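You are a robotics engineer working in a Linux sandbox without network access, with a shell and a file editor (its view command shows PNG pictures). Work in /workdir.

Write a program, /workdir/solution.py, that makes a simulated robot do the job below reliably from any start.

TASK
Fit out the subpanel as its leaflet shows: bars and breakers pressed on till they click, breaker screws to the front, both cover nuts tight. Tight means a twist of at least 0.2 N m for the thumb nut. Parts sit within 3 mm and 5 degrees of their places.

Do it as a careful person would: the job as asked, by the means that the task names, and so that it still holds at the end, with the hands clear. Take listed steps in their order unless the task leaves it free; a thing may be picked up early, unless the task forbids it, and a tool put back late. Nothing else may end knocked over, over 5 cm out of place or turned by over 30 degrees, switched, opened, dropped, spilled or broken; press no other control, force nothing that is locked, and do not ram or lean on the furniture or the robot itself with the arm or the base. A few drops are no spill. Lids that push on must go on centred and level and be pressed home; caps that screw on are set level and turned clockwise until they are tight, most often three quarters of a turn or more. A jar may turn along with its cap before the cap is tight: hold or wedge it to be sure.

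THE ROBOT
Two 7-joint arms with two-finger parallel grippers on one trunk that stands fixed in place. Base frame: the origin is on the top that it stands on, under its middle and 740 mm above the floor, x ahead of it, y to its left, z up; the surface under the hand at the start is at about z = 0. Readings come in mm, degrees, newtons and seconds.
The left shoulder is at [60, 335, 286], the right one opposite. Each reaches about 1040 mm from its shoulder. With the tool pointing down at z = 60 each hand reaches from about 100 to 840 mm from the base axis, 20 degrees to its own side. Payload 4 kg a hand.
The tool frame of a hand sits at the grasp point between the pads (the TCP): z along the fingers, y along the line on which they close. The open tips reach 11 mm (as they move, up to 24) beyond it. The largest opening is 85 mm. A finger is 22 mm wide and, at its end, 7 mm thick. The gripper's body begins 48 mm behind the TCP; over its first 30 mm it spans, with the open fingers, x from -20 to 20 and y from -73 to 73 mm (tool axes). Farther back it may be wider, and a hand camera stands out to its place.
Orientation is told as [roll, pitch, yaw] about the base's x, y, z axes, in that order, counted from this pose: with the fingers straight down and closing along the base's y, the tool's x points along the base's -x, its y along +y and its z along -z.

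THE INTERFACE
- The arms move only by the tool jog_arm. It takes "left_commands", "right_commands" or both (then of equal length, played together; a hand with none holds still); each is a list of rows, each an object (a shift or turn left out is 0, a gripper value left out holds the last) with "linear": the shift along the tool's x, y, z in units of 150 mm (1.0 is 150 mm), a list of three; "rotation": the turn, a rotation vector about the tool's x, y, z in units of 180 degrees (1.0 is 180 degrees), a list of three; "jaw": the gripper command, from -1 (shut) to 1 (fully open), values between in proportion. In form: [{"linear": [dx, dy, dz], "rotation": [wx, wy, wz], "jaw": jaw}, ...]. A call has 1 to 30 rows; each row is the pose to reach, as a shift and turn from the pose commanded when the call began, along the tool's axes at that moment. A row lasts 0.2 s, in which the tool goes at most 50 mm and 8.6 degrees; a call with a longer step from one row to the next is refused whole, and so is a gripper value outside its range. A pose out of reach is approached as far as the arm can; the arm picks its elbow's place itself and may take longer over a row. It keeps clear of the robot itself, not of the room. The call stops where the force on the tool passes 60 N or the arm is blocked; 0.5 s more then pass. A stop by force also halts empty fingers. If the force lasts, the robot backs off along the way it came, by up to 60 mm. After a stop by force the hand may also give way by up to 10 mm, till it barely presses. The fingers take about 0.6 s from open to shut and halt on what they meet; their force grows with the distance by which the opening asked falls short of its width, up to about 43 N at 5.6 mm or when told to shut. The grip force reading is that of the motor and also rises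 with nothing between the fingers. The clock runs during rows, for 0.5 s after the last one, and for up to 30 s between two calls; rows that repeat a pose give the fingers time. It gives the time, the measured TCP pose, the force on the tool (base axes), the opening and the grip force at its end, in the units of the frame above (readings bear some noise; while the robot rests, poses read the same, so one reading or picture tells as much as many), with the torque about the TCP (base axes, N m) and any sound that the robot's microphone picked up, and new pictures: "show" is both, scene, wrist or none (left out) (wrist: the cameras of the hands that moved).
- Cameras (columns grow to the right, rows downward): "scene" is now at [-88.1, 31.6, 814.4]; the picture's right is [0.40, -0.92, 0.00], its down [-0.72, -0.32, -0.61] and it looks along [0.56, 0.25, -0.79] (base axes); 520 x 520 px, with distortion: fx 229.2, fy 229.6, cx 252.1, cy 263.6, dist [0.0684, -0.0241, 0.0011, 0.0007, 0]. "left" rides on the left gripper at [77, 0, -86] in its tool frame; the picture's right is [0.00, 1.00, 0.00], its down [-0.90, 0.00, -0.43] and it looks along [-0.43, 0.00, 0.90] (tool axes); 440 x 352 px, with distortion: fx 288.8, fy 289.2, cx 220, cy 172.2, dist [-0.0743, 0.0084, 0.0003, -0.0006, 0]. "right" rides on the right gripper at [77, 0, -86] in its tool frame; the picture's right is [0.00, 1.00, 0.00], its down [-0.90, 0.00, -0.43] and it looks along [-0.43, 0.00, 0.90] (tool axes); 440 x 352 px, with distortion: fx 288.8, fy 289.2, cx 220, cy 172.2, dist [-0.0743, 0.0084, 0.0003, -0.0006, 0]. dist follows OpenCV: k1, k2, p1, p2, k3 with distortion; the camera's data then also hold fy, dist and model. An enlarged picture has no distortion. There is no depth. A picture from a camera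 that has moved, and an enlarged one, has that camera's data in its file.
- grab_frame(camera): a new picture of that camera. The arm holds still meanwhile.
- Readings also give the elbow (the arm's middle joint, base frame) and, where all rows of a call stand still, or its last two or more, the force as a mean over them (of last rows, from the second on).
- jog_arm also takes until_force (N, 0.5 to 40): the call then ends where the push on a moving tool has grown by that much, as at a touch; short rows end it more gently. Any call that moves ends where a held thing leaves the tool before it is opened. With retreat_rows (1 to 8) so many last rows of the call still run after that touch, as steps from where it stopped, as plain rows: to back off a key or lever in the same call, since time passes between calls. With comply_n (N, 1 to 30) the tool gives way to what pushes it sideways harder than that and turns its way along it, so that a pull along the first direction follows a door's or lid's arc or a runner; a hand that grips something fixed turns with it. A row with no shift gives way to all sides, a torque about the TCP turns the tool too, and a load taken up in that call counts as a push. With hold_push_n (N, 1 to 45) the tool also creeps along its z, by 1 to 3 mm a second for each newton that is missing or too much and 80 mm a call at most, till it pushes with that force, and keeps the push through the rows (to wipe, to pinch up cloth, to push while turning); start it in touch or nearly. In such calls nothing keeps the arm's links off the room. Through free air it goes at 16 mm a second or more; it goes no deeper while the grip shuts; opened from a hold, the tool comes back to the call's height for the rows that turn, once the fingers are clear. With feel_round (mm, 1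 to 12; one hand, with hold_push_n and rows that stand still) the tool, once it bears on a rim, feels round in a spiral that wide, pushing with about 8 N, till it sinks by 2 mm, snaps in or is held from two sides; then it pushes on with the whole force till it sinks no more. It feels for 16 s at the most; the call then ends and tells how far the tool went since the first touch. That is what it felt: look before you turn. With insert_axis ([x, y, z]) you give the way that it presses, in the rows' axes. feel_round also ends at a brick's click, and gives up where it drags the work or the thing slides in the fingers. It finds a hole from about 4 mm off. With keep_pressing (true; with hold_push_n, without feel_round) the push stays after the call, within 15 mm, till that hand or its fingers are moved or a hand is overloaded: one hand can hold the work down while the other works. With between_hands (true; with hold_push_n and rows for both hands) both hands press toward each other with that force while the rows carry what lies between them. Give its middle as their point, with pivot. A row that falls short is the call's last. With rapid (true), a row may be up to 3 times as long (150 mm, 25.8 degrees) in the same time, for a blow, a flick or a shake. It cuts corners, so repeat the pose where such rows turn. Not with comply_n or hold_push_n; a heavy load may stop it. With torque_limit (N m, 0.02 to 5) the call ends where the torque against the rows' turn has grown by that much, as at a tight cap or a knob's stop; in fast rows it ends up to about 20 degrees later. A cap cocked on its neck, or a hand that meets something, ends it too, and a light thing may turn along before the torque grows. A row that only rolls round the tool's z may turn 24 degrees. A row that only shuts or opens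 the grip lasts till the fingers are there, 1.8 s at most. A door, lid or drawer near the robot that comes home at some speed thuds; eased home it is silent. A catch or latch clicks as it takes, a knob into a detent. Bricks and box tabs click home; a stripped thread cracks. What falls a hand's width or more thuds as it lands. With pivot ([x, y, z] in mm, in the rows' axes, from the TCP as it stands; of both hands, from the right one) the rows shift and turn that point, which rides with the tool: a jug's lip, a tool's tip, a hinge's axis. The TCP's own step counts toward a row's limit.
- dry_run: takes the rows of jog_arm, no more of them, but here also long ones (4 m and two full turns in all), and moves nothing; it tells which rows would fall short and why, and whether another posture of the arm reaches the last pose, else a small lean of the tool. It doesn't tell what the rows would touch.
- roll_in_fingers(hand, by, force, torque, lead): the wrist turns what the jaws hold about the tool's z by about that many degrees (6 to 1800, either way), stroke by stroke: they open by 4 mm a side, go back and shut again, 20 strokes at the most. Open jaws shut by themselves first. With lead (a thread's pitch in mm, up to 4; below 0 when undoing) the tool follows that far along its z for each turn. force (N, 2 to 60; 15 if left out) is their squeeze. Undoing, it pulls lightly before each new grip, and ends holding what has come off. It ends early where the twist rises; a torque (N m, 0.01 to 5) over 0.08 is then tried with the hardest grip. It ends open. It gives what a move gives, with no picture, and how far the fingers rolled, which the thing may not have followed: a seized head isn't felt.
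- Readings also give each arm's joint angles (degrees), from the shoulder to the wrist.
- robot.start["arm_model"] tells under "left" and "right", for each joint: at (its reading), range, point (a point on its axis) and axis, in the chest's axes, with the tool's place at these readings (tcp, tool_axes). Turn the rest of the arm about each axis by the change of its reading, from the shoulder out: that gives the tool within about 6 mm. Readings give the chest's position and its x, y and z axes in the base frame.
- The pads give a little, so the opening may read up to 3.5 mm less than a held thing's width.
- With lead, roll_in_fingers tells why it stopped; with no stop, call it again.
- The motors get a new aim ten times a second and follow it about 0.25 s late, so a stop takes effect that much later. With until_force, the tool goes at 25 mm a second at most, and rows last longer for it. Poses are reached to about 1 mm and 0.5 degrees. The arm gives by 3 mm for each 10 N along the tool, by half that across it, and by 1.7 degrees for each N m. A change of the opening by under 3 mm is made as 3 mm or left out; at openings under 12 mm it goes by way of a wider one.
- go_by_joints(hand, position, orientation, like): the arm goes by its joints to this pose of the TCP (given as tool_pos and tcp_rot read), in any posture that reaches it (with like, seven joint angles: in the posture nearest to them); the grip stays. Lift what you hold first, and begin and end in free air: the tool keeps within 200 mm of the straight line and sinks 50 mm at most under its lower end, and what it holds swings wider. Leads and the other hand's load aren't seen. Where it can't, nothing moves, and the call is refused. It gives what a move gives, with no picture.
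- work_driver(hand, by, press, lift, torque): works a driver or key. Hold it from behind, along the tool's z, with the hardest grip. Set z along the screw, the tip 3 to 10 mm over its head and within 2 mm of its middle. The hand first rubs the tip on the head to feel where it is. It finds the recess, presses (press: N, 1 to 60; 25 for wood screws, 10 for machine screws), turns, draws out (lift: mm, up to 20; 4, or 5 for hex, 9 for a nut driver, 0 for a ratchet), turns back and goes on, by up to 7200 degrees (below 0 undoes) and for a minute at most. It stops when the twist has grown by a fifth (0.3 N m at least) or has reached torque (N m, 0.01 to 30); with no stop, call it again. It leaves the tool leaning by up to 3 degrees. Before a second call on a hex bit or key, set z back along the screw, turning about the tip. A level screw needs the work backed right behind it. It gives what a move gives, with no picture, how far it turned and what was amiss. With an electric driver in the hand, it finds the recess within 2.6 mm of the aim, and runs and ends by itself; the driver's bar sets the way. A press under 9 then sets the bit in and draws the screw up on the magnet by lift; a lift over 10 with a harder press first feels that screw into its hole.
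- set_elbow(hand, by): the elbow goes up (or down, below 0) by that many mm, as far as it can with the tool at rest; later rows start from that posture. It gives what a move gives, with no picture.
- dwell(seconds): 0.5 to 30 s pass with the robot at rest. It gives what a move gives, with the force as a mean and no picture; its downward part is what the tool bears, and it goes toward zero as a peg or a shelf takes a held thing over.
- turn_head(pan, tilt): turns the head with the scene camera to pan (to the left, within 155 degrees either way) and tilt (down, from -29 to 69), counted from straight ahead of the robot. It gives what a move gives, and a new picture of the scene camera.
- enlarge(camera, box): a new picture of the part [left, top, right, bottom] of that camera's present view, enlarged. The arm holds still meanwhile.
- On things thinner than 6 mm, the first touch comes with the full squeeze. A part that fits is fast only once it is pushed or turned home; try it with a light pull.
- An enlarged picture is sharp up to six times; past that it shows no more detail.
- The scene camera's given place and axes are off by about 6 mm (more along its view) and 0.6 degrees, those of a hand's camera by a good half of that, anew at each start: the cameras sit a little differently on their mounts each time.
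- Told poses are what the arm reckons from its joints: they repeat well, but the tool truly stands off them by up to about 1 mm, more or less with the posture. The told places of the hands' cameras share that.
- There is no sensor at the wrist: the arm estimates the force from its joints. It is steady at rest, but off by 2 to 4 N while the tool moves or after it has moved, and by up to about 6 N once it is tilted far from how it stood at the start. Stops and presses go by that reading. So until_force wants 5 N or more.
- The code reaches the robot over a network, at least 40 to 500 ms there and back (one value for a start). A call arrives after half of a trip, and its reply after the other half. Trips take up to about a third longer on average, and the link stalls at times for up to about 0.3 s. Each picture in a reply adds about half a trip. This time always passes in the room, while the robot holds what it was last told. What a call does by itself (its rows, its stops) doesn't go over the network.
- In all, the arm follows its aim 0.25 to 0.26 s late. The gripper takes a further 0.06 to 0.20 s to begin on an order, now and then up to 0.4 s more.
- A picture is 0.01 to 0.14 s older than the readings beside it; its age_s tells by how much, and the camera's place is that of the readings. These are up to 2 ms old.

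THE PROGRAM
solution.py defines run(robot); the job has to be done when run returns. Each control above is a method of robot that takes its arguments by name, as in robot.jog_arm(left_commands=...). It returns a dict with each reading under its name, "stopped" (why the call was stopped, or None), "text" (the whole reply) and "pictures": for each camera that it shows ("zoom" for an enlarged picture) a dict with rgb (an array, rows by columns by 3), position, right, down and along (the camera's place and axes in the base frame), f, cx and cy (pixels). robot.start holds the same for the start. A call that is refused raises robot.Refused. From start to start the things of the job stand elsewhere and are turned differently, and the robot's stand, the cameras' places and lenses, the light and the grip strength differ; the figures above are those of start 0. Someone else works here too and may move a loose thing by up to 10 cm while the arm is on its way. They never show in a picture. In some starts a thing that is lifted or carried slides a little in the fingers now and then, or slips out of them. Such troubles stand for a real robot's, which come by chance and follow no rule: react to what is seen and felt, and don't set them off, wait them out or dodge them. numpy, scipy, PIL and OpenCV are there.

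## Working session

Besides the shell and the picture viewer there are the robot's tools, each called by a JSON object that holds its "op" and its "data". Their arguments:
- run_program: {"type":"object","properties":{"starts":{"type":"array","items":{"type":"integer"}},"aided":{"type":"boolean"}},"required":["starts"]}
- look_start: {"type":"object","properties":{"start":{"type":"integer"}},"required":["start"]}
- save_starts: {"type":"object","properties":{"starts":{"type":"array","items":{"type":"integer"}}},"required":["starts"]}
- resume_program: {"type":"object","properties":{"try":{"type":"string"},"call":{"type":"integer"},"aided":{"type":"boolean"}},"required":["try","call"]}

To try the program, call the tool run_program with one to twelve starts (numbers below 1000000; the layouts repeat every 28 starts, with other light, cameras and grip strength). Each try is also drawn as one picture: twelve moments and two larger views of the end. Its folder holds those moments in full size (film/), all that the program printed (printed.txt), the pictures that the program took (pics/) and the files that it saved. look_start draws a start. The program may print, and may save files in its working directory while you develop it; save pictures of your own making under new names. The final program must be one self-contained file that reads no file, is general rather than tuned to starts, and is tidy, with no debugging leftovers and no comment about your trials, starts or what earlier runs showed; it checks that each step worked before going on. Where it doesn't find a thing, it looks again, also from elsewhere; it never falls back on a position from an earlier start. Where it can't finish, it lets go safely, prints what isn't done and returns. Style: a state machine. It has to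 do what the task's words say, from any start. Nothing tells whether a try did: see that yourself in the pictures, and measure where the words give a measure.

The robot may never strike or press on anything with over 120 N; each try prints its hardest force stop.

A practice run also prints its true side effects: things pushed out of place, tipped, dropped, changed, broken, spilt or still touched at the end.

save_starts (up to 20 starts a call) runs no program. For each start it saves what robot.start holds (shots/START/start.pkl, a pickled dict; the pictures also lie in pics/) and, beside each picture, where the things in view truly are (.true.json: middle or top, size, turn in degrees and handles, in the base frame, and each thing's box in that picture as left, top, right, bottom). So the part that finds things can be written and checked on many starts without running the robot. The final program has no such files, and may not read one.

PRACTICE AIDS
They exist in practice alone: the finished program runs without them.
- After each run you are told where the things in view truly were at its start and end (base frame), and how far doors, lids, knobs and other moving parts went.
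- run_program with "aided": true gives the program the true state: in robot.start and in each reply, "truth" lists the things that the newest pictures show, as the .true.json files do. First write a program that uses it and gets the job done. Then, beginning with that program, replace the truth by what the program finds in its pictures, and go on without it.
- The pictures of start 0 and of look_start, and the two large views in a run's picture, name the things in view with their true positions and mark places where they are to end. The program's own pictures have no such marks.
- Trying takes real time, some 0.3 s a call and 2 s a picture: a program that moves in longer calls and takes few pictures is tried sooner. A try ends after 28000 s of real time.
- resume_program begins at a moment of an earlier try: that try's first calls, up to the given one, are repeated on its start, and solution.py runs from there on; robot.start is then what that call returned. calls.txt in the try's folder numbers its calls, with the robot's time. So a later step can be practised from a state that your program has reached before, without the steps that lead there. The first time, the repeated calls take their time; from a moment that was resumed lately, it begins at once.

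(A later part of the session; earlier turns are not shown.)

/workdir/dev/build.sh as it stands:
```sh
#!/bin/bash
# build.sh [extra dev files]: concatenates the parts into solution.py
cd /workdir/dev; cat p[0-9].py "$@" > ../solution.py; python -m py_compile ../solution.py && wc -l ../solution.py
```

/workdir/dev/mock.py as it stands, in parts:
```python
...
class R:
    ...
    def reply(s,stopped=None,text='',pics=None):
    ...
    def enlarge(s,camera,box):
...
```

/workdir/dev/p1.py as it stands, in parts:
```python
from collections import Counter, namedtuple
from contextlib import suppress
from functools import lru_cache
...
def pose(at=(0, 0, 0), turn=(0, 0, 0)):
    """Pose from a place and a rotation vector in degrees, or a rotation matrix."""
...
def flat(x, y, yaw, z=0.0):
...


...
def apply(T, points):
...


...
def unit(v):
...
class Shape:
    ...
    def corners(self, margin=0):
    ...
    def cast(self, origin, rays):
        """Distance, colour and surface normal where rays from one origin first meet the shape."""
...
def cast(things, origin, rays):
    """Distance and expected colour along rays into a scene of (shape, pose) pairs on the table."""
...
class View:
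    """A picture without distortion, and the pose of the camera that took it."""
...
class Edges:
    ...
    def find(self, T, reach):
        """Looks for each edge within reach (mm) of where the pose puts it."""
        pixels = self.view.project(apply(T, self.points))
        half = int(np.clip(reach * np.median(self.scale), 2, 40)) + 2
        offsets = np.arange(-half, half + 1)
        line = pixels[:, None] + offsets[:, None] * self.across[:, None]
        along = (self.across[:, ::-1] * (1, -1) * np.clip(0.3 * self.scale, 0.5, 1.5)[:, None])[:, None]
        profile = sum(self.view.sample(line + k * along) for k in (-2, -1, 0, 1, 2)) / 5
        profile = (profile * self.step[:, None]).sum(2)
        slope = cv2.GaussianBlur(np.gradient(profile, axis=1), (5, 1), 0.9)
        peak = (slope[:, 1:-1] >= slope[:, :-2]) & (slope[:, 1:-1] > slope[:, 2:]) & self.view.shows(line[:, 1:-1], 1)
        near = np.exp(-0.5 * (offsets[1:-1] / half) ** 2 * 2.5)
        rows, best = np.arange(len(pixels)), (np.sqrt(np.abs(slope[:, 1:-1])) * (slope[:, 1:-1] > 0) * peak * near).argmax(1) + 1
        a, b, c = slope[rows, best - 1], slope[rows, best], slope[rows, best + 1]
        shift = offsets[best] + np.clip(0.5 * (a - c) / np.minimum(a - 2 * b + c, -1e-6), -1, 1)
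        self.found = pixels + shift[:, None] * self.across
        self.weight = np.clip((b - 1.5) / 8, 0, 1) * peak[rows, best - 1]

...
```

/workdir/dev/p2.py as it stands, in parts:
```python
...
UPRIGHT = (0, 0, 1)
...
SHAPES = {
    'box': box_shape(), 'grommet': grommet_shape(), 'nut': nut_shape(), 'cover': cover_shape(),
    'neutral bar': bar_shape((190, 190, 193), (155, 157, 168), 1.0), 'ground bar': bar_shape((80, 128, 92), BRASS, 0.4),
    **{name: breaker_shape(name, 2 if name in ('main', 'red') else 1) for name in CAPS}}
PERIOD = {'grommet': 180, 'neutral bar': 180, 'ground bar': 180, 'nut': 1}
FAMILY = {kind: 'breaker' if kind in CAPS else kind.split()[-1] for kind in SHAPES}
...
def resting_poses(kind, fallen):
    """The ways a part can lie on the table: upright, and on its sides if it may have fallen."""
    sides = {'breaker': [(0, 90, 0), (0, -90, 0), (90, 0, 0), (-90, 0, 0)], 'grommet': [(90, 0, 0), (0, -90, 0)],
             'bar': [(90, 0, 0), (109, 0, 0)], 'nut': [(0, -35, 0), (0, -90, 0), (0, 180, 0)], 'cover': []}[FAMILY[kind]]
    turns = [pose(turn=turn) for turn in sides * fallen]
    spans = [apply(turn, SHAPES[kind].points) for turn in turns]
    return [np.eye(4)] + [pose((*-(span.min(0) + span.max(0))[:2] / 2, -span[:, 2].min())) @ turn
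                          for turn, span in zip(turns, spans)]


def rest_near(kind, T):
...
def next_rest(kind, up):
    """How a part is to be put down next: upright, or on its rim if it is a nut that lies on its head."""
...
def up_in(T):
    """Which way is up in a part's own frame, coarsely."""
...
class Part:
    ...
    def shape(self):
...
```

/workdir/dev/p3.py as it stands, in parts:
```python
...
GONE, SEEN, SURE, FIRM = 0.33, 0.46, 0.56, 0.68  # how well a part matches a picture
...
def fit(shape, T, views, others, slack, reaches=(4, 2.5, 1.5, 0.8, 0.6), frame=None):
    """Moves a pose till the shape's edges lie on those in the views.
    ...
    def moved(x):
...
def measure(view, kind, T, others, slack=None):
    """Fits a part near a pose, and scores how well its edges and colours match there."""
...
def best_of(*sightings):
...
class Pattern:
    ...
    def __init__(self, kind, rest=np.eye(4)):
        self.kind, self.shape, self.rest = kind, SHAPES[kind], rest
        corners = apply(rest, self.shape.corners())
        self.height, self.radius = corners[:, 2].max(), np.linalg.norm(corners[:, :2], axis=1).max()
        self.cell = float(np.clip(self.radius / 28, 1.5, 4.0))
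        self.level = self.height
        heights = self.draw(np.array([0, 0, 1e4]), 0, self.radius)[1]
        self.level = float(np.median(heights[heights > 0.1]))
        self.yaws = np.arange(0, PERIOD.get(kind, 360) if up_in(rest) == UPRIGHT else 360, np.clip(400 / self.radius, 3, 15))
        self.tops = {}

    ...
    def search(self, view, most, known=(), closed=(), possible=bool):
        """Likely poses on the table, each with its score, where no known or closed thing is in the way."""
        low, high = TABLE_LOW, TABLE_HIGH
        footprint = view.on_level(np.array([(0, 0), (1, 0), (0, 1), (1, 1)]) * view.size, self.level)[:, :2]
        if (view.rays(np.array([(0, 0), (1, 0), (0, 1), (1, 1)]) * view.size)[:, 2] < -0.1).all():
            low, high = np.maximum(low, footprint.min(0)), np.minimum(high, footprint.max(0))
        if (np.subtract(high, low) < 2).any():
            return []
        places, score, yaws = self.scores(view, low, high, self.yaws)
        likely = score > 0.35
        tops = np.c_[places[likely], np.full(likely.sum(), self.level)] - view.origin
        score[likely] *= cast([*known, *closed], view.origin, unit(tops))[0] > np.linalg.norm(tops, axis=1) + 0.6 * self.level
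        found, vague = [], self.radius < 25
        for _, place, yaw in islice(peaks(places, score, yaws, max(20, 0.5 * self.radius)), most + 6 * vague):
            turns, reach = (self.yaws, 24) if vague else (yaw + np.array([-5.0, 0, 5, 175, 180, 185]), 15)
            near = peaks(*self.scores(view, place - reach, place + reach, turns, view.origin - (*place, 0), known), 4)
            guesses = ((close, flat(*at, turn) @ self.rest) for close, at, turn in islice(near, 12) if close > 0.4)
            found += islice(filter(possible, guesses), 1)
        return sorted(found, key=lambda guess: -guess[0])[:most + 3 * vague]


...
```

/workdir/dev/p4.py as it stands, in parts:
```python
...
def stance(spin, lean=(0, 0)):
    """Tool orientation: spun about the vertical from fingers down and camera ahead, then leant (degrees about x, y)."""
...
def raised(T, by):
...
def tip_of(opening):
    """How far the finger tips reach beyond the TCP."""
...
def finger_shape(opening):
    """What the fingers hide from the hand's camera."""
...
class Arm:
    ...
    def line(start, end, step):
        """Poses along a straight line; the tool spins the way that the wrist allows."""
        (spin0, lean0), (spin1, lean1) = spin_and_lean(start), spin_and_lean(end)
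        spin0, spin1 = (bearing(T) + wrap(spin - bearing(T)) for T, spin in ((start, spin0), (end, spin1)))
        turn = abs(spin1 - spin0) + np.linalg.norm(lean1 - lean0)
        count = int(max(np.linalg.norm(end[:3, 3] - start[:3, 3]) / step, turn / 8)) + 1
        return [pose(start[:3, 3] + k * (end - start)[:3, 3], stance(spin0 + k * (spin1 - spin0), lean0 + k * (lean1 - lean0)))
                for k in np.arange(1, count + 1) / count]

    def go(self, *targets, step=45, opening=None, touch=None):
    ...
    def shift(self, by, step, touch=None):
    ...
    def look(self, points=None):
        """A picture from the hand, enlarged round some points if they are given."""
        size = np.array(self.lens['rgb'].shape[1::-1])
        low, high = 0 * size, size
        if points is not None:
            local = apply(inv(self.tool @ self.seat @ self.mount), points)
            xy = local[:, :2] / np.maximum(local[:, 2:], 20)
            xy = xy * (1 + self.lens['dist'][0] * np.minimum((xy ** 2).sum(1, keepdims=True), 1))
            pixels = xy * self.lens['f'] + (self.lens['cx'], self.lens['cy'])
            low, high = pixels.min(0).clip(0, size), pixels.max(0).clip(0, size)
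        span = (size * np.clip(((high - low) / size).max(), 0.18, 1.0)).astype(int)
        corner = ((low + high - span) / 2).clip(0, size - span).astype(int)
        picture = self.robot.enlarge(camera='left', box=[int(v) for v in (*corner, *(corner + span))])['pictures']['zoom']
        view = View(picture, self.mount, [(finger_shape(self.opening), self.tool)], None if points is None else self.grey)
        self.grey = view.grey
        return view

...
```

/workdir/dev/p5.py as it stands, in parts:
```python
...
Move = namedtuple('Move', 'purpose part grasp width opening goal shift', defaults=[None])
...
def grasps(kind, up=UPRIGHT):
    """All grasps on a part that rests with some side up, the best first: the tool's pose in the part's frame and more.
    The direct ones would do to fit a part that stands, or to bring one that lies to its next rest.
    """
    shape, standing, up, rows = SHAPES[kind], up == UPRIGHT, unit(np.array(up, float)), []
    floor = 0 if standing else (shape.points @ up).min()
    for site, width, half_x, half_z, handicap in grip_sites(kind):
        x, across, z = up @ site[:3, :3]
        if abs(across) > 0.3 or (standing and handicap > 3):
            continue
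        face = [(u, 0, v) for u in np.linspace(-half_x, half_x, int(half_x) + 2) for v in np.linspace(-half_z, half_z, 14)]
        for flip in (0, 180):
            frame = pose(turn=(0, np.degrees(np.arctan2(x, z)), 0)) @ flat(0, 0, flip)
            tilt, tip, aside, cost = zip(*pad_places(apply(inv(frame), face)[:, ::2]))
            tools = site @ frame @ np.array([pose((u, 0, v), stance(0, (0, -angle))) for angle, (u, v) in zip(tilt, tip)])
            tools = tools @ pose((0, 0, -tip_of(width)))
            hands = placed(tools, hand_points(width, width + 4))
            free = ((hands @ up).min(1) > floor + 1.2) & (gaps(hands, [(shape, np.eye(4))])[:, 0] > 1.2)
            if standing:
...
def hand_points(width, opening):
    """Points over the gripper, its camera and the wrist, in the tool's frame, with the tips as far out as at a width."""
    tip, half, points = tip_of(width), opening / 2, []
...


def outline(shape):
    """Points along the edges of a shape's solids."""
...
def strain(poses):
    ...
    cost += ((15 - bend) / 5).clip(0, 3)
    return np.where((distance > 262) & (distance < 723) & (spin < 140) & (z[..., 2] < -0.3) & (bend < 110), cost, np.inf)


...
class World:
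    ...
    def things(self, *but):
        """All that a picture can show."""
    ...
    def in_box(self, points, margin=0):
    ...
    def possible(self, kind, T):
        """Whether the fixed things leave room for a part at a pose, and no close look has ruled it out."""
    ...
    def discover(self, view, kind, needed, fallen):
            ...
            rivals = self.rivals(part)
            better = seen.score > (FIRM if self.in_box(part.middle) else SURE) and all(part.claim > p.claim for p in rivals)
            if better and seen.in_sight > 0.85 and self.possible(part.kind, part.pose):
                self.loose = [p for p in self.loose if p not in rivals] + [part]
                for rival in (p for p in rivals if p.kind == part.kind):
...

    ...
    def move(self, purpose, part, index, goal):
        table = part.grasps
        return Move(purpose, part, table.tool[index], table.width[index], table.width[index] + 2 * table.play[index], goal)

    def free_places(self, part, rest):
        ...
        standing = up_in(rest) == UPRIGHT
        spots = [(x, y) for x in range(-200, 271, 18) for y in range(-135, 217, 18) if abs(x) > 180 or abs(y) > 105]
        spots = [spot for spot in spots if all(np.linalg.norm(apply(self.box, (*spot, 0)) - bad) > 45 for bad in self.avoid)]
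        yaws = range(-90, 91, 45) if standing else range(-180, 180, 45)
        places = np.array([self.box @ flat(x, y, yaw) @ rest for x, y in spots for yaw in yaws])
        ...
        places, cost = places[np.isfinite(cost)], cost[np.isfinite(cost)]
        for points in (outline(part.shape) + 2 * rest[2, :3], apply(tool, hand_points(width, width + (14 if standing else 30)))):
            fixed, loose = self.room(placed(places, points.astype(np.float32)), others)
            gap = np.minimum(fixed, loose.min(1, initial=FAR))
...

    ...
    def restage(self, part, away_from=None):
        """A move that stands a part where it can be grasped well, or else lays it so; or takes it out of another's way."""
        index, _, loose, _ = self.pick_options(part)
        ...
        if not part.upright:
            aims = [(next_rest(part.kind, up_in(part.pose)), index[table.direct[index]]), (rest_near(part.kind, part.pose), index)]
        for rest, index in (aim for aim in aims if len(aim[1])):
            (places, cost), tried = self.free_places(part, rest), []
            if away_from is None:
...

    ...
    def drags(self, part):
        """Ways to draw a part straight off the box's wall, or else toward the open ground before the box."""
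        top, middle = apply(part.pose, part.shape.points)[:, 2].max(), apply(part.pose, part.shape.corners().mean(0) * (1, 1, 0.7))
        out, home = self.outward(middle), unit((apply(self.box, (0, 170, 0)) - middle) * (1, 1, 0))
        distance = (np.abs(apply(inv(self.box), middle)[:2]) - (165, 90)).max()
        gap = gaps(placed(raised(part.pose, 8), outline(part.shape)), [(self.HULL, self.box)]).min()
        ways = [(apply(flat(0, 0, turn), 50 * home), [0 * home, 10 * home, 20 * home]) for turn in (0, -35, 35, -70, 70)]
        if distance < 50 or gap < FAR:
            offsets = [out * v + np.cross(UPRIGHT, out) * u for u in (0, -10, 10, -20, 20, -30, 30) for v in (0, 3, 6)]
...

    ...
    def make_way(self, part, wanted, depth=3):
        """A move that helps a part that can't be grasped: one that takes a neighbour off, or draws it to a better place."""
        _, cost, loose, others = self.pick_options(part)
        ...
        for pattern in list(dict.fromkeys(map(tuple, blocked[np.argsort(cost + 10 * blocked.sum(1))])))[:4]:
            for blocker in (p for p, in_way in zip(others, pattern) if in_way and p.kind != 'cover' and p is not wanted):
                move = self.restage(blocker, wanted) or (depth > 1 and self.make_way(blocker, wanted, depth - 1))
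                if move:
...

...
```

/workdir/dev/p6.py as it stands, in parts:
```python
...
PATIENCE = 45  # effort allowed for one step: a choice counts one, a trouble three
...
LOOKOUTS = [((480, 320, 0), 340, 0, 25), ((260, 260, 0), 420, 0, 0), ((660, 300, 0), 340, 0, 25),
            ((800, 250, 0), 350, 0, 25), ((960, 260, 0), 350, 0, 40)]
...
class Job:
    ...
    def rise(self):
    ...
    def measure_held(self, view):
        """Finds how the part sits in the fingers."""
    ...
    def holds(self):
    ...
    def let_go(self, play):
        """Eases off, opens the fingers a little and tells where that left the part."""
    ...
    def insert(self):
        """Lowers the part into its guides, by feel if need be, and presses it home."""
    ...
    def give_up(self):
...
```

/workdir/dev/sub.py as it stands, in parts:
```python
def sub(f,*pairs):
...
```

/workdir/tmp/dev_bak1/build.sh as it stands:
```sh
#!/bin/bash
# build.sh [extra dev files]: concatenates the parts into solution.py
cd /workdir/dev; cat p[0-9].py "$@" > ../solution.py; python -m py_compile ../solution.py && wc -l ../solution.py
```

```bash
cd /workdir/dev; cat p6.py
```

```text
# ---------------------------------------------------------------- the job

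CLEAR = 93.0   # height above all that stands on the table or in the box
PATIENCE = 45  # effort allowed for one step: a choice counts one, a trouble three
ATTEMPTS = 3   # at a seat with one grasp

# Where the camera looks, from how far, and the hand's spin and tilt
LOOKOUTS = [((480, 320, 0), 340, 0, 25), ((260, 260, 0), 420, 0, 0), ((660, 300, 0), 340, 0, 25),
            ((800, 250, 0), 350, 0, 25), ((960, 260, 0), 350, 0, 40)]
CLOSE_LOOKOUTS = [((x, y, 0), 250, 0, tilt) for y in (385, 160)
                  for x, tilt in ((400, 15), (530, 25), (660, 25), (780, 25), (890, 35), (990, 52))]
SIDE_LOOKOUTS = [((x, 330, 0), 280, 70, 0) for x in (400, 550, 700)] + [((250, 330, 0), 330, 0, -10)]
SIDES_OF_BOX = [(300, 80, 0), (290, 0, 36), (250, 0, 0), (290, -60, 0)]

SLIDES = (0, 4, 8, 12)  # how far a part may have slid down between the pads
# How freely a part may shift and turn in the fingers, along the tool's axes
IN_HAND = {'grommet': (3, 1.5, 3, 0.6, 0.25, 0.6), 'breaker': (3, 1.5, 3, 0.6, 0.25, 0.6), 'bar': (3, 1.5, 3, 0.6, 1.5, 0.6),
           'cover': (3, 1.5, 3, 0.6, 1.5, 0.6), 'nut': (0.15, 1.5, 3, 0.6, 0.25, 0.1)}


class Job:
    """The state machine: each state is a method that returns the next one."""

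    def __init__(self, robot):
        self.arm, self.world, self.steps = Arm(robot), None, leaflet()
        self.move = self.held = self.goal = self.lost_at = None
        self.checked, self.unfound = [], Counter()
        self.effort, self.attempt, self.dropped, self.tight = 0, 0, False, False

    def run(self):
        state = self.prepare
        while state:
            try:
                state = state()
            except Trouble as trouble:
                print(f'Trouble in {state.__name__}: {trouble}')
                self.effort += 3
                state = self.recover if self.effort < PATIENCE else self.give_up if self.effort < PATIENCE + 12 else None
        print('Not done: ' + ', '.join(kind for kind, _ in self.steps) if self.steps else 'The subpanel is fitted out.')

    # ------------------------------------------------------------ helpers

    def above(self, T, mind_leaflets=True):
        """The pose over T in which the hand and its load pass over everything."""
        cloud = hand_points(0, FULL_OPENING)
        if self.held is not None:
            cloud = np.vstack([cloud, apply(self.held, self.move.part.shape.corners())])
        T = raised(T, max(CLEAR - apply(T, cloud)[:, 2].min(), 0))
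        if self.world and mind_leaflets:
            T = pose((0, max(4 - self.world.leaflet_gap(apply(T, cloud)), 0), 0)) @ T
        return T

    def rise(self):
        top = self.above(self.arm.aim, False)
        if top[2, 3] > self.arm.aim[2, 3] + 3:
            self.arm.go(top, step=20)

    def travel(self, target, opening=None):
        """Takes the hand over everything to the pose above a target."""
        arm, end = self.arm, self.above(target, False)
        self.rise()
        for attempt in range(3):
            path = [self.above(T) for T in arm.line(arm.aim, end, 35)[:-1]]
            if attempt == 2 or (arm.twisted() and len(path) > 1):
                arm.untwist()
                path = [self.above(T) for T in arm.line(arm.aim, end, 35)[:-1]]
            arm.go(*path, end, opening=opening)
            if np.abs(arm.tool - end)[:3, 3].max() < 4 and np.abs(turn_of(inv(end) @ arm.tool)).max() < 3:
                return
            arm.aim = arm.tool
        raise Trouble('the arm fell short of its aim')

    def gaze(self, point, distance, spin, tilt, points=None):
        self.travel(self.arm.gazing(np.asarray(point, float), distance, spin, tilt), FULL_OPENING)
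        self.arm.call('dwell', seconds=0.5)
        return self.arm.look(points)

    def clearest_lookout(self, part):
        """Of the lookouts on a part that the arm can take up, the one from which least of it is hidden."""
        def drawback(lookout):
            tool = self.above(self.arm.gazing(*lookout))
            eye = (tool @ self.arm.seat)[:3, 3]
            rays = apply(part.pose, outline(part.shape)) - eye
            hidden = cast(self.world.things(part), eye, unit(rays))[0] < np.linalg.norm(rays, axis=1) - 1
            return 8 * hidden.mean() + strain(tool) + lookout[1] / 100

        return min(product([part.middle], (190, 260), (0, -60, 60, -110, 110), (-10, 10, 25, 40, 55)), key=drawback)

    def needed(self):
        return Counter(kind for kind, _ in self.steps)

    def missing(self):
        return self.needed() - Counter(part.kind for part in self.world.loose)

    def measure_held(self, view):
        """Finds how the part sits in the fingers."""
        arm, part = self.arm, self.move.part
        pads, fits = arm.tool @ pose((0, 0, tip_of(self.move.width) - 7)), []
        for slide in SLIDES:
            slack = IN_HAND[FAMILY[part.kind]] + np.array([0, 0, 0, 0, 0.2 * slide, 0])
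            T, support = fit(part.shape, arm.tool @ self.held @ pose(-slide * part.pose[2, :3]), [view],
                             self.world.things(), slack, (3, 2, 1.2, 0.8, 0.6), pads)
            fits.append((support + 0.05 * (slide == 0), T))
        support, T = max(fits, key=lambda result: result[0])
        if support > GONE:
            self.held = inv(arm.tool) @ T

    def holds(self):
        return self.held is not None and abs(self.arm.opening - self.move.width) < 6

    def let_go(self, play):
        """Eases off, opens the fingers a little and tells where that left the part."""
        arm = self.arm
        arm.go(arm.tool)
        left_at, self.held = arm.tool @ self.held, None
        arm.grip(self.move.width + 2 * play)
        return left_at

    def step_done(self):
        self.world.fitted.append((self.move.part.shape, self.world.box @ self.steps.pop(0)[1]))
        self.effort = 0
        return self.choose

    # ------------------------------------------------------------ finding things

    def prepare(self):
        self.arm.park_right_arm()
        self.arm.untwist()
        return self.find_box

    def find_box(self):
        """Finds the box, and uses it to learn how the camera sits on the hand."""
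        for lookout in [((560, 250, 0), 400, 0, 25)] + LOOKOUTS:
            view = self.gaze(*lookout)
            for _, box in Pattern('box').search(view, 1)[:1]:
                middle, corners = apply(box, (0, 0, 20)), apply(box, SHAPES['box'].corners(5))
                result = calibrate([self.gaze(middle, *side, corners) for side in SIDES_OF_BOX], box)
                if result:
                    self.arm.mount, self.world = result[0], World(result[1])
                    return self.survey
        raise Trouble("the box wasn't found")

    def survey(self):
        views = [self.gaze(*lookout) for lookout in LOOKOUTS]
        for view in views:
            self.world.take_in(view, self.needed())
        self.world.note_leaflets(views)
        return self.search

    def search(self):
        """Looks from more and more places till the parts that are still needed have been found."""
        lookouts = SIDE_LOOKOUTS + CLOSE_LOOKOUTS
        if self.lost_at is not None:
            lookouts = sorted(LOOKOUTS + lookouts, key=lambda lookout: np.linalg.norm(lookout[0] - self.lost_at) - lookout[1])
        for lookout in lookouts:
            if self.missing() - self.unfound:
                self.world.take_in(self.gaze(*lookout), self.needed(), self.dropped)
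        self.checked, self.unfound = [], self.missing()
        if self.unfound:
            self.dropped, self.world.mistaken = True, []
        return self.choose

    # ------------------------------------------------------------ picking up

    def choose(self):
        self.effort += 1
        if not self.steps or self.effort > PATIENCE:
            return self.finish
        self.move = self.world.plan(*self.steps[0])
        if self.move is None:
            self.effort += 12
            self.lost_at, self.unfound, self.dropped = self.world.box[:3, 3], Counter(), True
            self.world.loose = [p for p in self.world.loose if p.kind != self.steps[0][0]]
            raise Trouble(f'no {self.steps[0][0]} was found that can be grasped')
        if self.move.part not in self.checked:
            return self.inspect
        self.checked = []
        return self.stroke if self.move.purpose == 'stroke' else self.grasp

    def inspect(self):
        """Looks at the chosen part and its neighbours from close by."""
        part, world = self.move.part, self.world
        missing, believed, around = self.missing(), part.pose, apply(part.pose, part.shape.corners(50))
        self.lost_at = part.middle
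        self.travel(part.pose @ self.move.grasp, FULL_OPENING)
        world.take_in(self.arm.look(around), self.needed(), self.dropped)
        if part.pose is believed and part in world.loose:
            world.take_in(self.gaze(*self.clearest_lookout(part), around), self.needed(), self.dropped)
        if part.pose is believed:
            world.rule_out(part)
        self.checked.append(part)
        return self.search if self.missing() - missing else self.choose

    def grasp(self):
        arm, move, part = self.arm, self.move, self.move.part
        target, pads = part.pose @ move.grasp, (0, 0, tip_of(move.width))
        self.travel(target, move.opening)
        arm.trim(self.above(target, False), pads, 0.9)
        if arm.shift((0, 0, target[2, 3] - arm.tool[2, 3]), 5, touch=8) and arm.tool[2, 3] > target[2, 3] + 2:
            raise Trouble(f'the fingers met something on the way to the {part.kind}')
        arm.trim(target, pads, 0.9)
        view = arm.look(apply(part.pose, part.shape.corners(6)))
        seen = measure(view, part.kind, part.pose, self.world.things(part))
        if part.kind == 'nut':
            flipped = measure(view, 'nut', seen.pose @ pose((0, 0, 18), (180, 0, 0)), self.world.things(part))
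            if flipped.score > max(seen.score + 0.12, SURE):
                part.pose = flipped.pose
                raise Trouble('the nut lies the other way up')
        if seen.in_sight > 0.25:
            moved = np.linalg.norm(apply(seen.pose @ move.grasp, pads) - apply(target, pads))
            if seen.score < GONE or moved > 3:
                raise Trouble(f'the {part.kind} has moved')
            part.pose = seen.pose
        self.held = inv(arm.tool) @ part.pose
        arm.grip(0)
        self.world.loose.remove(part)
        if not self.holds():
            arm.grip(move.opening)
            raise Trouble(f'the fingers missed the {part.kind}')
        return self.carry

    def stroke(self):
        """Draws a part along the table, or tips it upright, under the finger tips."""
        arm, move, part = self.arm, self.move, self.move.part
        start = part.pose @ move.grasp
        self.travel(start, 0)
        arm.shift((0, 0, start[2, 3] + 8 - arm.tool[2, 3]), 5, touch=8)
        arm.trim(raised(start, 8), (0, 0, tip_of(0)))
        top = apply(part.pose, part.shape.points)[:, 2].max()
        if not arm.shift((0, 0, -12 - top / 3), 3, touch=6) or arm.tool[2, 3] > start[2, 3] + 5:
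            raise Trouble(f'the finger tips missed the {part.kind}')
        arm.shift((0, 0, -2.5), 3)
        arm.shift(move.shift, 2.5)
        part.pose = move.goal
        return self.choose

    def carry(self):
        arm, move = self.arm, self.move
        escape, self.attempt = self.world.escape(move.part), 0
        arm.shift((0, 0, 2), 2)
        if escape.any():
            arm.shift(escape, 2)
        self.travel(move.goal @ inv(self.held))
        self.measure_held(arm.look(apply(arm.tool @ self.held, move.part.shape.corners(15))))
        if not self.holds():
            raise Trouble(f'the {move.part.kind} has slipped')
        return self.align if move.purpose == 'fit' else self.set_down

    # ------------------------------------------------------------ putting down and fitting

    def set_down(self):
        """Puts the part on a free place of the table."""
        arm, world, move, part = self.arm, self.world, self.move, self.move.part
        wanted, goal = move.goal if move.purpose == 'set down' else part.pose, None
        if part.kind != 'cover':
            places, cost = world.free_places(part, rest_near(part.kind, wanted))
            cost += np.linalg.norm((places - wanted)[:, :2], axis=(1, 2)) / 20
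            goal = world.put_down(part, inv(self.held), move.width, places, cost)
        goal = wanted if goal is None else goal
        target = goal @ inv(self.held)
        world.avoid.append(goal[:3, 3])
        self.travel(target)
        arm.go(raised(target, -4), step=4, touch=6)
        if arm.tool[2, 3] > target[2, 3] + 12 and goal is not wanted and self.effort < PATIENCE:
            raise Trouble(f'the {part.kind} met something on its way down')
        world.avoid.pop()
        self.let_go(6)
        part.pose, part.failed = goal, []
        world.loose.append(part)
        return self.choose if self.effort < PATIENCE else self.give_up

    def align(self):
        """Holds the part just over its seat, and measures both in one picture."""
        arm, world, part = self.arm, self.world, self.move.part
        (kind, seat), fitting = self.steps[0], FITTING[FAMILY[part.kind]]
        if not world.can_fit(kind, seat, inv(self.held)[None], np.array([self.move.width]), 0.5)[0]:
            raise Trouble(f'the {kind} sits badly in the fingers')
        self.goal = world.seated(kind, seat, inv(self.held))
        hover = pose(-4 * world.box[:3, 0] * (kind in CAPS)) @ raised(self.goal @ inv(self.held), fitting.entry + 5)
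        if not self.attempt:
            self.travel(hover)
        if arm.go(hover, step=5, touch=8):
            arm.shift((0, 0, 3), 3)
            if arm.tool[2, 3] > hover[2, 3] + 16:
                raise Trouble(f'the {kind} met something over its seat')
        view = arm.look(np.vstack([apply(arm.tool @ self.held, part.shape.corners(8)), apply(self.goal, part.shape.corners(22))]))
        self.measure_held(view)
        if kind != 'nut':
            box, support = fit(SHAPES['box'], world.box, [view], world.things()[1:] + [(part.shape, arm.tool @ self.held)],
                               (2, 2, 0.4, 0.15, 0.15, 0.15), (2.5, 1.5, 1, 0.7), pose(self.goal[:3, 3]))
            self.goal = box @ inv(world.box) @ self.goal if support > 0.4 else self.goal
        target = raised(self.goal @ inv(self.held), fitting.entry + 3)
        if not arm.go(target, step=3, touch=8):
            arm.trim(target, self.held[:3, 3], 0.45)
        return self.insert

    def insert(self):
        """Lowers the part into its guides, by feel if need be, and presses it home."""
        arm, kind = self.arm, self.move.part.kind
        fitting, unloaded, clicks = FITTING[FAMILY[kind]], arm.force, arm.clicks

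        def height():
            return (arm.tool @ self.held - self.goal)[2, 3]

        def home():
            return arm.clicks > clicks if fitting.clicks else height() < fitting.rest + 2.5

        def press():
            line = arm.aim[:3, 3]
            for _ in range(14):
                load, limit = arm.force - unloaded, min(fitting.push, 51 if height() < fitting.guided else 18)
                bottomed = not fitting.clicks and height() < fitting.rest + 1 and load[2] > 0.3 * fitting.push
                if arm.clicks > clicks or bottomed or load[2] > limit or height() < fitting.rest - 5:
                    return
                line = line + 0.3 * load
                arm.press(line, np.clip((limit + 4 - load[2]) / 3.2, 1.5, 8))

        arm.shift((0, 0, fitting.rest - height() - 3), 4, touch=8)
        press()
        strayed = False
        if not home() and height() > fitting.guided:
            arm.go(arm.tool)
            strayed = arm.feel_for_hole() > 4.5
            if not strayed:
                press()
        if home() and not strayed:
            return self.tighten if kind == 'nut' else self.release
        self.attempt += 1
        arm.go(arm.tool)
        arm.shift((0, 0, fitting.entry + 5 - height()), 4)
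        if self.attempt == ATTEMPTS or not self.holds():
            raise Trouble(f"the {kind} won't go home")
        return self.align

    def release(self):
        self.let_go(4.5)
        self.rise()
        return self.step_done if FITTING[FAMILY[self.move.part.kind]].clicks else self.verify

    def tighten(self):
        """Turns the nut down its stud till the twist rises."""
        arm, fitting = self.arm, FITTING['nut']
        centred = pose(self.goal[:3, 3] + (0, 0, fitting.rest + 5 + tip_of(self.move.width)), stance(0))
        if self.held is None:
            self.travel(centred, self.move.width + 12)
        else:
            self.let_go(6)
        arm.go(centred, step=5, opening=self.move.width + 12, touch=8)
        arm.trim(centred, within=0.5)
        for _ in range(5):
            stopped = arm.call('roll_in_fingers', hand='left', by=1800, force=15, lead=1.0, torque=0.45)
            arm.aim = arm.tool
            if stopped:
                break
        self.tight = 'rose to the torque' in (stopped or '')
        arm.grip(self.move.width + 20)
        self.rise()
        arm.unwind()
        return self.verify

    def verify(self):
        """Checks in a picture that the part has stayed in its seat."""
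        arm, part = self.arm, self.move.part
        self.travel(arm.aim, FULL_OPENING)
        view = arm.look(apply(self.goal, part.shape.corners(20)))
        seen = best_of(*(measure(view, part.kind, raised(self.goal, z), self.world.things(), (1, 1, 5, 2, 2, 2)) for z in (0, 5)))
        miss = (seen.pose - self.goal)[:3, 3]
        seated = seen.score < SEEN or (np.linalg.norm(miss[:2]) < 3.5 and miss[2] < 2.8)
        if seen.score > GONE and seated and (self.tight or part.kind != 'nut'):
            return self.step_done
        self.attempt += 1
        if seen.score > GONE and part.kind == 'nut' and self.attempt <= ATTEMPTS:
            return self.tighten
        if seen.score > GONE:
            part.pose = seen.pose
            self.world.loose.append(part)
        self.lost_at, self.dropped = self.goal[:3, 3], True
        raise Trouble(f"the {part.kind} isn't in its seat")

    # ------------------------------------------------------------ mending and ending

    def recover(self):
        """Gets clear, puts down what is held, and looks afresh."""
        arm = self.arm
        arm.aim = arm.tool
        if self.move:
            self.move.part.failed.append(self.move.grasp)
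        if self.held is not None and not self.holds():
            self.lost_at, self.held, self.dropped = (arm.tool @ self.held)[:3, 3] * (1, 1, 0), None, True
        self.rise()
        self.checked = []
        if self.held is not None:
            return self.set_down
        return self.search if self.world else self.find_box

    def give_up(self):
        self.arm.aim = self.arm.tool
        if self.holds():
            self.rise()
            return self.set_down
        self.held = None
        return self.finish

    def finish(self):
        """Takes the open hand up and away from the work."""
        self.rise()
        self.arm.go(raised(self.arm.aim, max(260 - self.arm.aim[2, 3], 0)), opening=FULL_OPENING)


def run(robot):
    Job(robot).run()
```

```bash
cd /workdir/dev; cat p[0-9].py > /tmp/all.py; python -m pyflakes /tmp/all.py 2>&1 | head; awk 'length > 120 {print FILENAME":"FNR": "length}' p[0-9].py; cat sub.py; cat d1.py | head -80; python - <<'E'
import ast,re
src=open('/tmp/all.py').read()
t=ast.parse(src)
names=[]
for n in ast.walk(t):
    if isinstance(n,(ast.FunctionDef,ast.ClassDef)): names.append(n.name)
for n in t.body:
    if isinstance(n,ast.Assign):
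        for x in ast.walk(n.targets[0]):
            if isinstance(x,ast.Name): names.append(x.id)
    if isinstance(n,(ast.Import,ast.ImportFrom)):
        names+= [a.asname or a.name for a in n.names]
for n in names:
    if len(re.findall(r'\b'+n+r'\b',src))<2: print('unused',n)
E
```

```text
python3.13: No module named pyflakes
p1.py:244: 129
p2.py:127: 121
p3.py:162: 125
p3.py:223: 126
p4.py:104: 127
p4.py:145: 122
p4.py:146: 122
p5.py:71: 123
p5.py:75: 122
p5.py:94: 121
p5.py:157: 121
p5.py:230: 124
p5.py:329: 123
p5.py:336: 125
p5.py:344: 129
p5.py:362: 123
p5.py:367: 131
p5.py:402: 131
p5.py:406: 121
p5.py:431: 124
p5.py:441: 121
p6.py:19: 125
p6.py:40: 121
p6.py:156: 126
p6.py:288: 130
p6.py:291: 123
p6.py:368: 130
def sub(f,*pairs):
    s=open(f).read()
    for a,b in pairs:
        assert s.count(a)==1,(f,a,s.count(a))
        s=s.replace(a,b)
    open(f,'w').write(s)


# ================================================================ development logging
import pickle, time as _time
np.set_printoptions(suppress=True,linewidth=220,precision=1)
T0=_time.time(); LOG=open('log.txt','w'); DEV=SimpleNamespace(n=0,state='',view=None,items=[],calls=0,t=0,job=None)
def L(*a): print(*a,file=LOG,flush=True)
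def P(T): return f'{T[:3,3].round(1)}{turn_of(T).round(1)}'
def KIND(s): return next((k for k in SHAPES if SHAPES[k] is s),'?')
def _flush():
    v=DEV.view
    if v is None: return
    k=1.5; im=cv2.resize(v.rgb.clip(0,255).astype(np.uint8),None,fx=k,fy=k,interpolation=cv2.INTER_CUBIC)
    for kind,T in DEV.items[-14:]:
        p=v.project(apply(T,SHAPES[kind].points)); d,_=cast([(SHAPES[kind],T)]+v.hand,v.origin,v.rays(p))
        for q in p[(d>np.linalg.norm(apply(T,SHAPES[kind].points)-v.origin,axis=1)-.5)&v.shows(p)]: cv2.circle(im,tuple(np.int32(((q+.5)*k-.5)*8)),5,(0,255,0),-1,cv2.LINE_AA,3)
    cv2.imwrite(v.name+'.jpg',im[...,::-1]); DEV.view=None
_look=Arm.look
def look(self,points=None):
    _flush(); v=_look(self,points); DEV.calls+=1; DEV.n+=1; v.name=f'v{DEV.n:03d}_{DEV.state}'; DEV.view,DEV.items=v,[]; j=DEV.job
    L(f'   look {v.name} f={v.focal:.0f} call {DEV.calls}')
    w=j.world
    pickle.dump(dict(view=v.__dict__|dict(hand=None,rgb=cv2.imencode('.png',v.rgb.astype(np.uint8))[1]),tool=self.tool,opening=self.opening,held=j.held,goal=j.goal,
       move=j.move and j.move._replace(part=(j.move.part.kind,j.move.part.pose))._asdict(),nsteps=len(j.steps),
       world=w and dict(box=w.box,loose=[(p.kind,p.pose,p.score) for p in w.loose],fitted=[(KIND(s),T) for s,T in w.fitted],foot=w.leaflet_foot)),open(v.name+'.pkl','wb'))
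    return v
Arm.look=look
_call=Arm.call
def call(self,name,aim=None,**k):
    if _time.time()-T0>3300 or DEV.calls>1500: raise SystemExit('watchdog')
    r=_call(self,name,aim,**k); DEV.calls+=1; y=self.reply; DEV.t=y['time']
    extra=' | '.join(l for l in y['text'].split('\n') if l.startswith(('heard','stops','fingers','strokes')) or 'short' in l)
    s,l=spin_and_lean(self.tool)
    L(f"   {DEV.calls} t={y['time']:.0f} {name[:4]}{len(k.get('left_commands',[])) or ''}{'T' if 'until_force' in k else ''} p={self.tool[:3,3]} s={s:.0f} l={l.round()} e={(self.tool-self.aim)[:3,3]} F={self.force} w={self.opening} g={y['left_gripper_force']} j={np.round(y['left_joint angles']).astype(int).tolist()}",(r or '')[:110] if r and 'as was asked' not in r else 'TOUCH' if r else '',extra[:200])
    return r
Arm.call=call
_confirm=World.confirm
def confirm(self,view,part,fallen):
    T,kind=part.pose,part.kind; DEV.last=None; r=_confirm(self,view,part,fallen); shown=r; r=part.pose is not T
    if DEV.last and (not r or DEV.state=='inspect' and part is DEV.job.move.part or np.abs(part.pose-T).max()>2.5 or kind!=part.kind):
        L(f'     confirm {kind} {T[:2,3]} -> {DEV.last.kind} score {DEV.last.score:.2f} sight {DEV.last.in_sight:.2f} moved {P(inv(T)@DEV.last.pose)}',r,'' if part in self.loose else 'REMOVED')
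    if r and view is DEV.view: DEV.items.append((part.kind,part.pose))
    return shown
World.confirm=confirm
_take=World.take_in
def take_in(self,view,needed,fallen=False):
    old={p:(p.kind,p.pose) for p in self.loose}; t=_time.process_time(); _take(self,view,needed,fallen)
    D=lambda p:f'{p.kind} {p.pose[:3,3].round()} {yaw_of(p.pose):.0f} up{p.pose[2,2]:.1f} s{p.score:.2f}'
    new=[p for p in self.loose if p not in old or np.abs(p.pose-old[p][1]).max()>4]
    L(f'     take_in {view.name} {_time.process_time()-t:.1f}s fallen={fallen} new',[D(p) for p in new],'gone',[D(p) for p in old if p not in self.loose],'missing',dict(needed-Counter(p.kind for p in self.loose)))
    if view is DEV.view: DEV.items+=[(p.kind,p.pose) for p in new]
World.take_in=take_in
_measure=measure
def measure(view,kind,T,others,slack=None):
    r=DEV.last=_measure(view,kind,T,others,slack); DEV.all.append(r)
    if DEV.state in('grasp','verify'): L(f'     measure {kind} score {r.score:.2f} sight {r.in_sight:.2f} moved {P(inv(T)@r.pose)}'); DEV.items.append((kind,r.pose))
    return r
DEV.all=[]; DEV.sup=[]
_mh=Job.measure_held
def measure_held(self,view):
    h=self.held; DEV.sup=[]; _mh(self,view)
    L(f'     held {self.move.part.kind} change {P(inv(h)@self.held)} supports {np.round(DEV.sup,2).tolist()}'); DEV.items.append((self.move.part.kind,self.arm.tool@self.held))
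Job.measure_held=measure_held
_fit=fit
def fit(shape,T,*a,**k):
    r=_fit(shape,T,*a,**k); DEV.sup.append(r[1])
    if shape is SHAPES['box']: L(f'     box support {r[1]:.2f} change {P(inv(T)@r[0])}'); DEV.items.append(('box',r[0]))
    return r
def _wrap(name):
    f=getattr(Job,name)
    def g(self):
        DEV.state,DEV.job=name,self; m=self.move
        L(f'{name} [{self.steps[0][0] if self.steps else ""} #{21-len(self.steps)}] t={DEV.t:.0f} effort={self.effort}')
        if name=='insert': L('     start',P(inv(self.goal)@self.arm.tool@self.held))
        try: r=f(self)
        except Trouble as e: L('  TROUBLE',e); print(f'[step {21-len(self.steps)} call {DEV.calls} view {DEV.n}]',end=' '); raise
        if name=='insert' and self.held is not None: L('     end',P(inv(self.goal)@self.arm.tool@self.held))
        if name=='find_box': L('     mount',P(self.arm.mount),'box',P(self.world.box))
        if name=='choose' and self.steps: m=self.move; s,l=spin_and_lean(m.part.pose@m.grasp); L(f'     plan {m.purpose} {m.part.kind} {m.part.pose[:3,3]} yaw {yaw_of(m.part.pose):.0f} w {m.width:.0f}/{m.opening:.0f} spin {s:.0f} lean {l} to {m.goal[:2,3]}')
        return r
```

```bash
cd /workdir/dev; cat > /tmp/tidy.py <<'E'
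import sys; sys.path.insert(0,'/workdir/dev')
from sub import sub
sub('p1.py',
("from collections import Counter, namedtuple\n",
'''"""Fits out the subpanel in its leaflet's order with the left arm: grommets, bars, breakers, cover, thumb nuts.

Things are found and measured by matching models of them to the pictures of the hand's camera. A part that can't be
grasped the way its seat requires is first moved, or has its neighbours moved. Job is the state machine.
"""
from collections import Counter, namedtuple
'''),
("""        rows, best = np.arange(len(pixels)), (np.sqrt(np.abs(slope[:, 1:-1])) * (slope[:, 1:-1] > 0) * peak * near).argmax(1) + 1
""","""        rows, best = np.arange(len(pixels)), (np.sqrt(slope[:, 1:-1].clip(0)) * peak * near).argmax(1) + 1
"""))
sub('p2.py',
("""    sides = {'breaker': [(0, 90, 0), (0, -90, 0), (90, 0, 0), (-90, 0, 0)], 'grommet': [(90, 0, 0), (0, -90, 0)],
             'bar': [(90, 0, 0), (109, 0, 0)], 'nut': [(0, -35, 0), (0, -90, 0), (0, 180, 0)], 'cover': []}[FAMILY[kind]]
    turns = [pose(turn=turn) for turn in sides * fallen]
""","""    sides = {'breaker': [(0, 90, 0), (0, -90, 0), (90, 0, 0), (-90, 0, 0)], 'grommet': [(90, 0, 0), (0, -90, 0)],
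             'bar': [(90, 0, 0), (109, 0, 0)], 'nut': [(0, -35, 0), (0, -90, 0), (0, 180, 0)], 'cover': []}
    turns = [pose(turn=turn) for turn in sides[FAMILY[kind]] * fallen]
"""))
sub('p3.py',
("""        self.yaws = np.arange(0, PERIOD.get(kind, 360) if up_in(rest) == UPRIGHT else 360, np.clip(400 / self.radius, 3, 15))
""","""        period = PERIOD.get(kind, 360) if up_in(rest) == UPRIGHT else 360
        self.yaws = np.arange(0, period, np.clip(400 / self.radius, 3, 15))
"""),
("""        score[likely] *= cast([*known, *closed], view.origin, unit(tops))[0] > np.linalg.norm(tops, axis=1) + 0.6 * self.level
""","""        clear_for = cast([*known, *closed], view.origin, unit(tops))[0]
        score[likely] *= clear_for > np.linalg.norm(tops, axis=1) + 0.6 * self.level
"""))
sub('p4.py',
("""        return [pose(start[:3, 3] + k * (end - start)[:3, 3], stance(spin0 + k * (spin1 - spin0), lean0 + k * (lean1 - lean0)))
                for k in np.arange(1, count + 1) / count]
""","""        way, spin, lean = (end - start)[:3, 3], spin1 - spin0, lean1 - lean0
        return [pose(start[:3, 3] + k * way, stance(spin0 + k * spin, lean0 + k * lean))
                for k in np.arange(1, count + 1) / count]
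"""),
("""        picture = self.robot.enlarge(camera='left', box=[int(v) for v in (*corner, *(corner + span))])['pictures']['zoom']
        view = View(picture, self.mount, [(finger_shape(self.opening), self.tool)], None if points is None else self.grey)
""","""        reply = self.robot.enlarge(camera='left', box=[int(v) for v in (*corner, *(corner + span))])
        fingers = [(finger_shape(self.opening), self.tool)]
        view = View(reply['pictures']['zoom'], self.mount, fingers, None if points is None else self.grey)
"""))
sub('p5.py',
("""        face = [(u, 0, v) for u in np.linspace(-half_x, half_x, int(half_x) + 2) for v in np.linspace(-half_z, half_z, 14)]
""","""        face = list(product(np.linspace(-half_x, half_x, int(half_x) + 2), [0], np.linspace(-half_z, half_z, 14)))
"""),
("""            tools = site @ frame @ np.array([pose((u, 0, v), stance(0, (0, -angle))) for angle, (u, v) in zip(tilt, tip)])
            tools = tools @ pose((0, 0, -tip_of(width)))
""","""            tips = np.array([pose((u, 0, v), stance(0, (0, -angle))) for angle, (u, v) in zip(tilt, tip)])
            tools = site @ frame @ tips @ pose((0, 0, -tip_of(width)))
"""),
('''"""Points over the gripper, its camera and the wrist, in the tool's frame, with the tips as far out as at a width."""''',
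 '''"""Points over the gripper, camera and wrist, in the tool's frame, with the tips as far out as at a width."""'''),
("""    return np.where((distance > 262) & (distance < 723) & (spin < 140) & (z[..., 2] < -0.3) & (bend < 110), cost, np.inf)
""","""    within = (distance > 262) & (distance < 723) & (spin < 140) & (z[..., 2] < -0.3) & (bend < 110)
    return np.where(within, cost, np.inf)
"""),
("""            better = seen.score > (FIRM if self.in_box(part.middle) else SURE) and all(part.claim > p.claim for p in rivals)
            if better and seen.in_sight > 0.85 and self.possible(part.kind, part.pose):
""","""            plain = seen.score > (FIRM if self.in_box(part.middle) else SURE) and seen.in_sight > 0.85
            if plain and all(part.claim > p.claim for p in rivals) and self.possible(part.kind, part.pose):
"""),
("""        spots = [(x, y) for x in range(-200, 271, 18) for y in range(-135, 217, 18) if abs(x) > 180 or abs(y) > 105]
        spots = [spot for spot in spots if all(np.linalg.norm(apply(self.box, (*spot, 0)) - bad) > 45 for bad in self.avoid)]
""","""        spots = [(x, y) for x in range(-200, 271, 18) for y in range(-135, 217, 18) if abs(x) > 180 or abs(y) > 105
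                 if all(np.linalg.norm(apply(self.box, (x, y, 0)) - bad) > 45 for bad in self.avoid)]
"""),
("""        for points in (outline(part.shape) + 2 * rest[2, :3], apply(tool, hand_points(width, width + (14 if standing else 30)))):
""","""        hand = apply(tool, hand_points(width, width + (14 if standing else 30)))
        for points in (outline(part.shape) + 2 * rest[2, :3], hand):
"""),
('''"""A move that stands a part where it can be grasped well, or else lays it so; or takes it out of another's way."""''',
 '''"""A move that stands a part where it can be grasped well, or else lays it so; or takes it out of the way."""'''),
("""            aims = [(next_rest(part.kind, up_in(part.pose)), index[table.direct[index]]), (rest_near(part.kind, part.pose), index)]
""","""            aims = [(next_rest(part.kind, up_in(part.pose)), index[table.direct[index]]),
                    (rest_near(part.kind, part.pose), index)]
"""),
("""        top, middle = apply(part.pose, part.shape.points)[:, 2].max(), apply(part.pose, part.shape.corners().mean(0) * (1, 1, 0.7))
""","""        top = apply(part.pose, part.shape.points)[:, 2].max()
        middle = apply(part.pose, part.shape.corners().mean(0) * (1, 1, 0.7))
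"""),
("""        ways = [(apply(flat(0, 0, turn), 50 * home), [0 * home, 10 * home, 20 * home]) for turn in (0, -35, 35, -70, 70)]
""","""        ways = [(apply(flat(0, 0, turn), 50 * home), np.outer((0, 10, 20), home)) for turn in (0, -35, 35, -70, 70)]
"""),
('''"""A move that helps a part that can't be grasped: one that takes a neighbour off, or draws it to a better place."""''',
 '''"""A move that helps a part that can't be grasped: it takes a neighbour off, or draws the part free."""'''),
("""            for blocker in (p for p, in_way in zip(others, pattern) if in_way and p.kind != 'cover' and p is not wanted):
""","""            for blocker in (p for p in compress(others, pattern) if p.kind != 'cover' and p is not wanted):
"""))
sub('p6.py',
("""IN_HAND = {'grommet': (3, 1.5, 3, 0.6, 0.25, 0.6), 'breaker': (3, 1.5, 3, 0.6, 0.25, 0.6), 'bar': (3, 1.5, 3, 0.6, 1.5, 0.6),
           'cover': (3, 1.5, 3, 0.6, 1.5, 0.6), 'nut': (0.15, 1.5, 3, 0.6, 0.25, 0.1)}
""","""IN_HAND = {'grommet': (3, 1.5, 3, 0.6, 0.25, 0.6), 'breaker': (3, 1.5, 3, 0.6, 0.25, 0.6),
           'bar': (3, 1.5, 3, 0.6, 1.5, 0.6), 'cover': (3, 1.5, 3, 0.6, 1.5, 0.6),
           'nut': (0.15, 1.5, 3, 0.6, 0.25, 0.1)}
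"""),
("""        while state:
            try:
                state = state()
            except Trouble as trouble:
                print(f'Trouble in {state.__name__}: {trouble}')
                self.effort += 3
                state = self.recover if self.effort < PATIENCE else self.give_up if self.effort < PATIENCE + 12 else None
""","""        while state and self.effort < PATIENCE + 24:
            try:
                state = state()
            except (Trouble, self.arm.robot.Refused, ValueError, IndexError, cv2.error) as trouble:
                print(f'Trouble in {state.__name__}: {trouble}')
                self.effort += 3
                state = self.recover if self.effort < PATIENCE else self.give_up
"""),
("""            lookouts = sorted(LOOKOUTS + lookouts, key=lambda lookout: np.linalg.norm(lookout[0] - self.lost_at) - lookout[1])
""","""            lookouts = sorted(LOOKOUTS + lookouts, key=lambda look: np.linalg.norm(look[0] - self.lost_at) - look[1])
"""),
("""        view = arm.look(np.vstack([apply(arm.tool @ self.held, part.shape.corners(8)), apply(self.goal, part.shape.corners(22))]))
        self.measure_held(view)
        if kind != 'nut':
            box, support = fit(SHAPES['box'], world.box, [view], world.things()[1:] + [(part.shape, arm.tool @ self.held)],
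                               (2, 2, 0.4, 0.15, 0.15, 0.15), (2.5, 1.5, 1, 0.7), pose(self.goal[:3, 3]))
""","""        view = arm.look(np.vstack([apply(arm.tool @ self.held, part.shape.corners(8)),
                                   apply(self.goal, part.shape.corners(22))]))
        self.measure_held(view)
        if kind != 'nut':
            others = world.things()[1:] + [(part.shape, arm.tool @ self.held)]
            box, support = fit(SHAPES['box'], world.box, [view], others, (2, 2, 0.4, 0.15, 0.15, 0.15),
                               (2.5, 1.5, 1, 0.7), pose(self.goal[:3, 3]))
"""),
("""        view = arm.look(apply(self.goal, part.shape.corners(20)))
        seen = best_of(*(measure(view, part.kind, raised(self.goal, z), self.world.things(), (1, 1, 5, 2, 2, 2)) for z in (0, 5)))
""","""        view, others = arm.look(apply(self.goal, part.shape.corners(20))), self.world.things()
        seen = best_of(*(measure(view, part.kind, raised(self.goal, z), others, (1, 1, 5, 2, 2, 2)) for z in (0, 5)))
"""),
("""    def give_up(self):
        self.arm.aim = self.arm.tool
        if self.holds():
            self.rise()
            return self.set_down
        self.held = None
        return self.finish
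""","""    def give_up(self):
        \"\"\"Puts down what is held: on a free place if the arm gets there, else right below the hand.\"\"\"
        arm = self.arm
        arm.aim = arm.tool
        if self.holds() and self.effort < PATIENCE + 18:
            self.rise()
            return self.set_down
        if self.holds():
            arm.shift((0, 0, -apply(arm.tool @ self.held, self.move.part.shape.points)[:, 2].min() - 4), 4, touch=6)
            self.let_go(6)
        self.held = None
        return self.finish
"""))
E
python /tmp/tidy.py && awk 'length > 120 {print FILENAME":"FNR": "length}' p[0-9].py; ./build.sh d1.py; grep -n "Refused" mock.py | head -3
```

```text
p5.py:330: 123
1867 ../solution.py
14:    class Refused(Exception): pass
44:            if np.linalg.norm(d[:3,3])>50.01 or np.linalg.norm(G['turn_of'](d))>(24 if np.abs(G['turn_of'](d)[:2]).max()<.01 else 8.6): print('ROW TOO LONG',d[:3,3],G['turn_of'](d)); s.aim=base; raise s.Refused('row too long')
```

```bash
cd /workdir/dev; sed -n 330p p5.py; python - <<'E'
from sub import sub
sub('p5.py',("""        table = part.grasps
        return Move(purpose, part, table.tool[index], table.width[index], table.width[index] + 2 * table.play[index], goal)
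""","""        table, width = part.grasps, part.grasps.width[index]
        return Move(purpose, part, table.tool[index], width, width + 2 * table.play[index], goal)
"""))
E
./build.sh d1.py; time python -u mock.py 0 5 0.1 0.05 2>&1 | tail -20
```

```text
        return Move(purpose, part, table.tool[index], table.width[index], table.width[index] + 2 * table.play[index], goal)
1867 ../solution.py
  mock drop blue [0. 0. 1.]
[step 15 call 392 view 83] Trouble in carry: the held thing left the tool
The subpanel is fitted out.
robot time 1142 real 156 cpu 232 views 118 calls 571
real	2m36.249s
user	3m38.397s
sys	0m13.213s
```

```bash
cd /workdir/dev; cp p*.py bak/; ./build.sh; cp ../solution.py /workdir/dev/final_candidate1.py; grep -n "open(\|pickle\|DEV" ../solution.py
```

```text
1781 ../solution.py
cp: target 'bak/': No such file or directory
```

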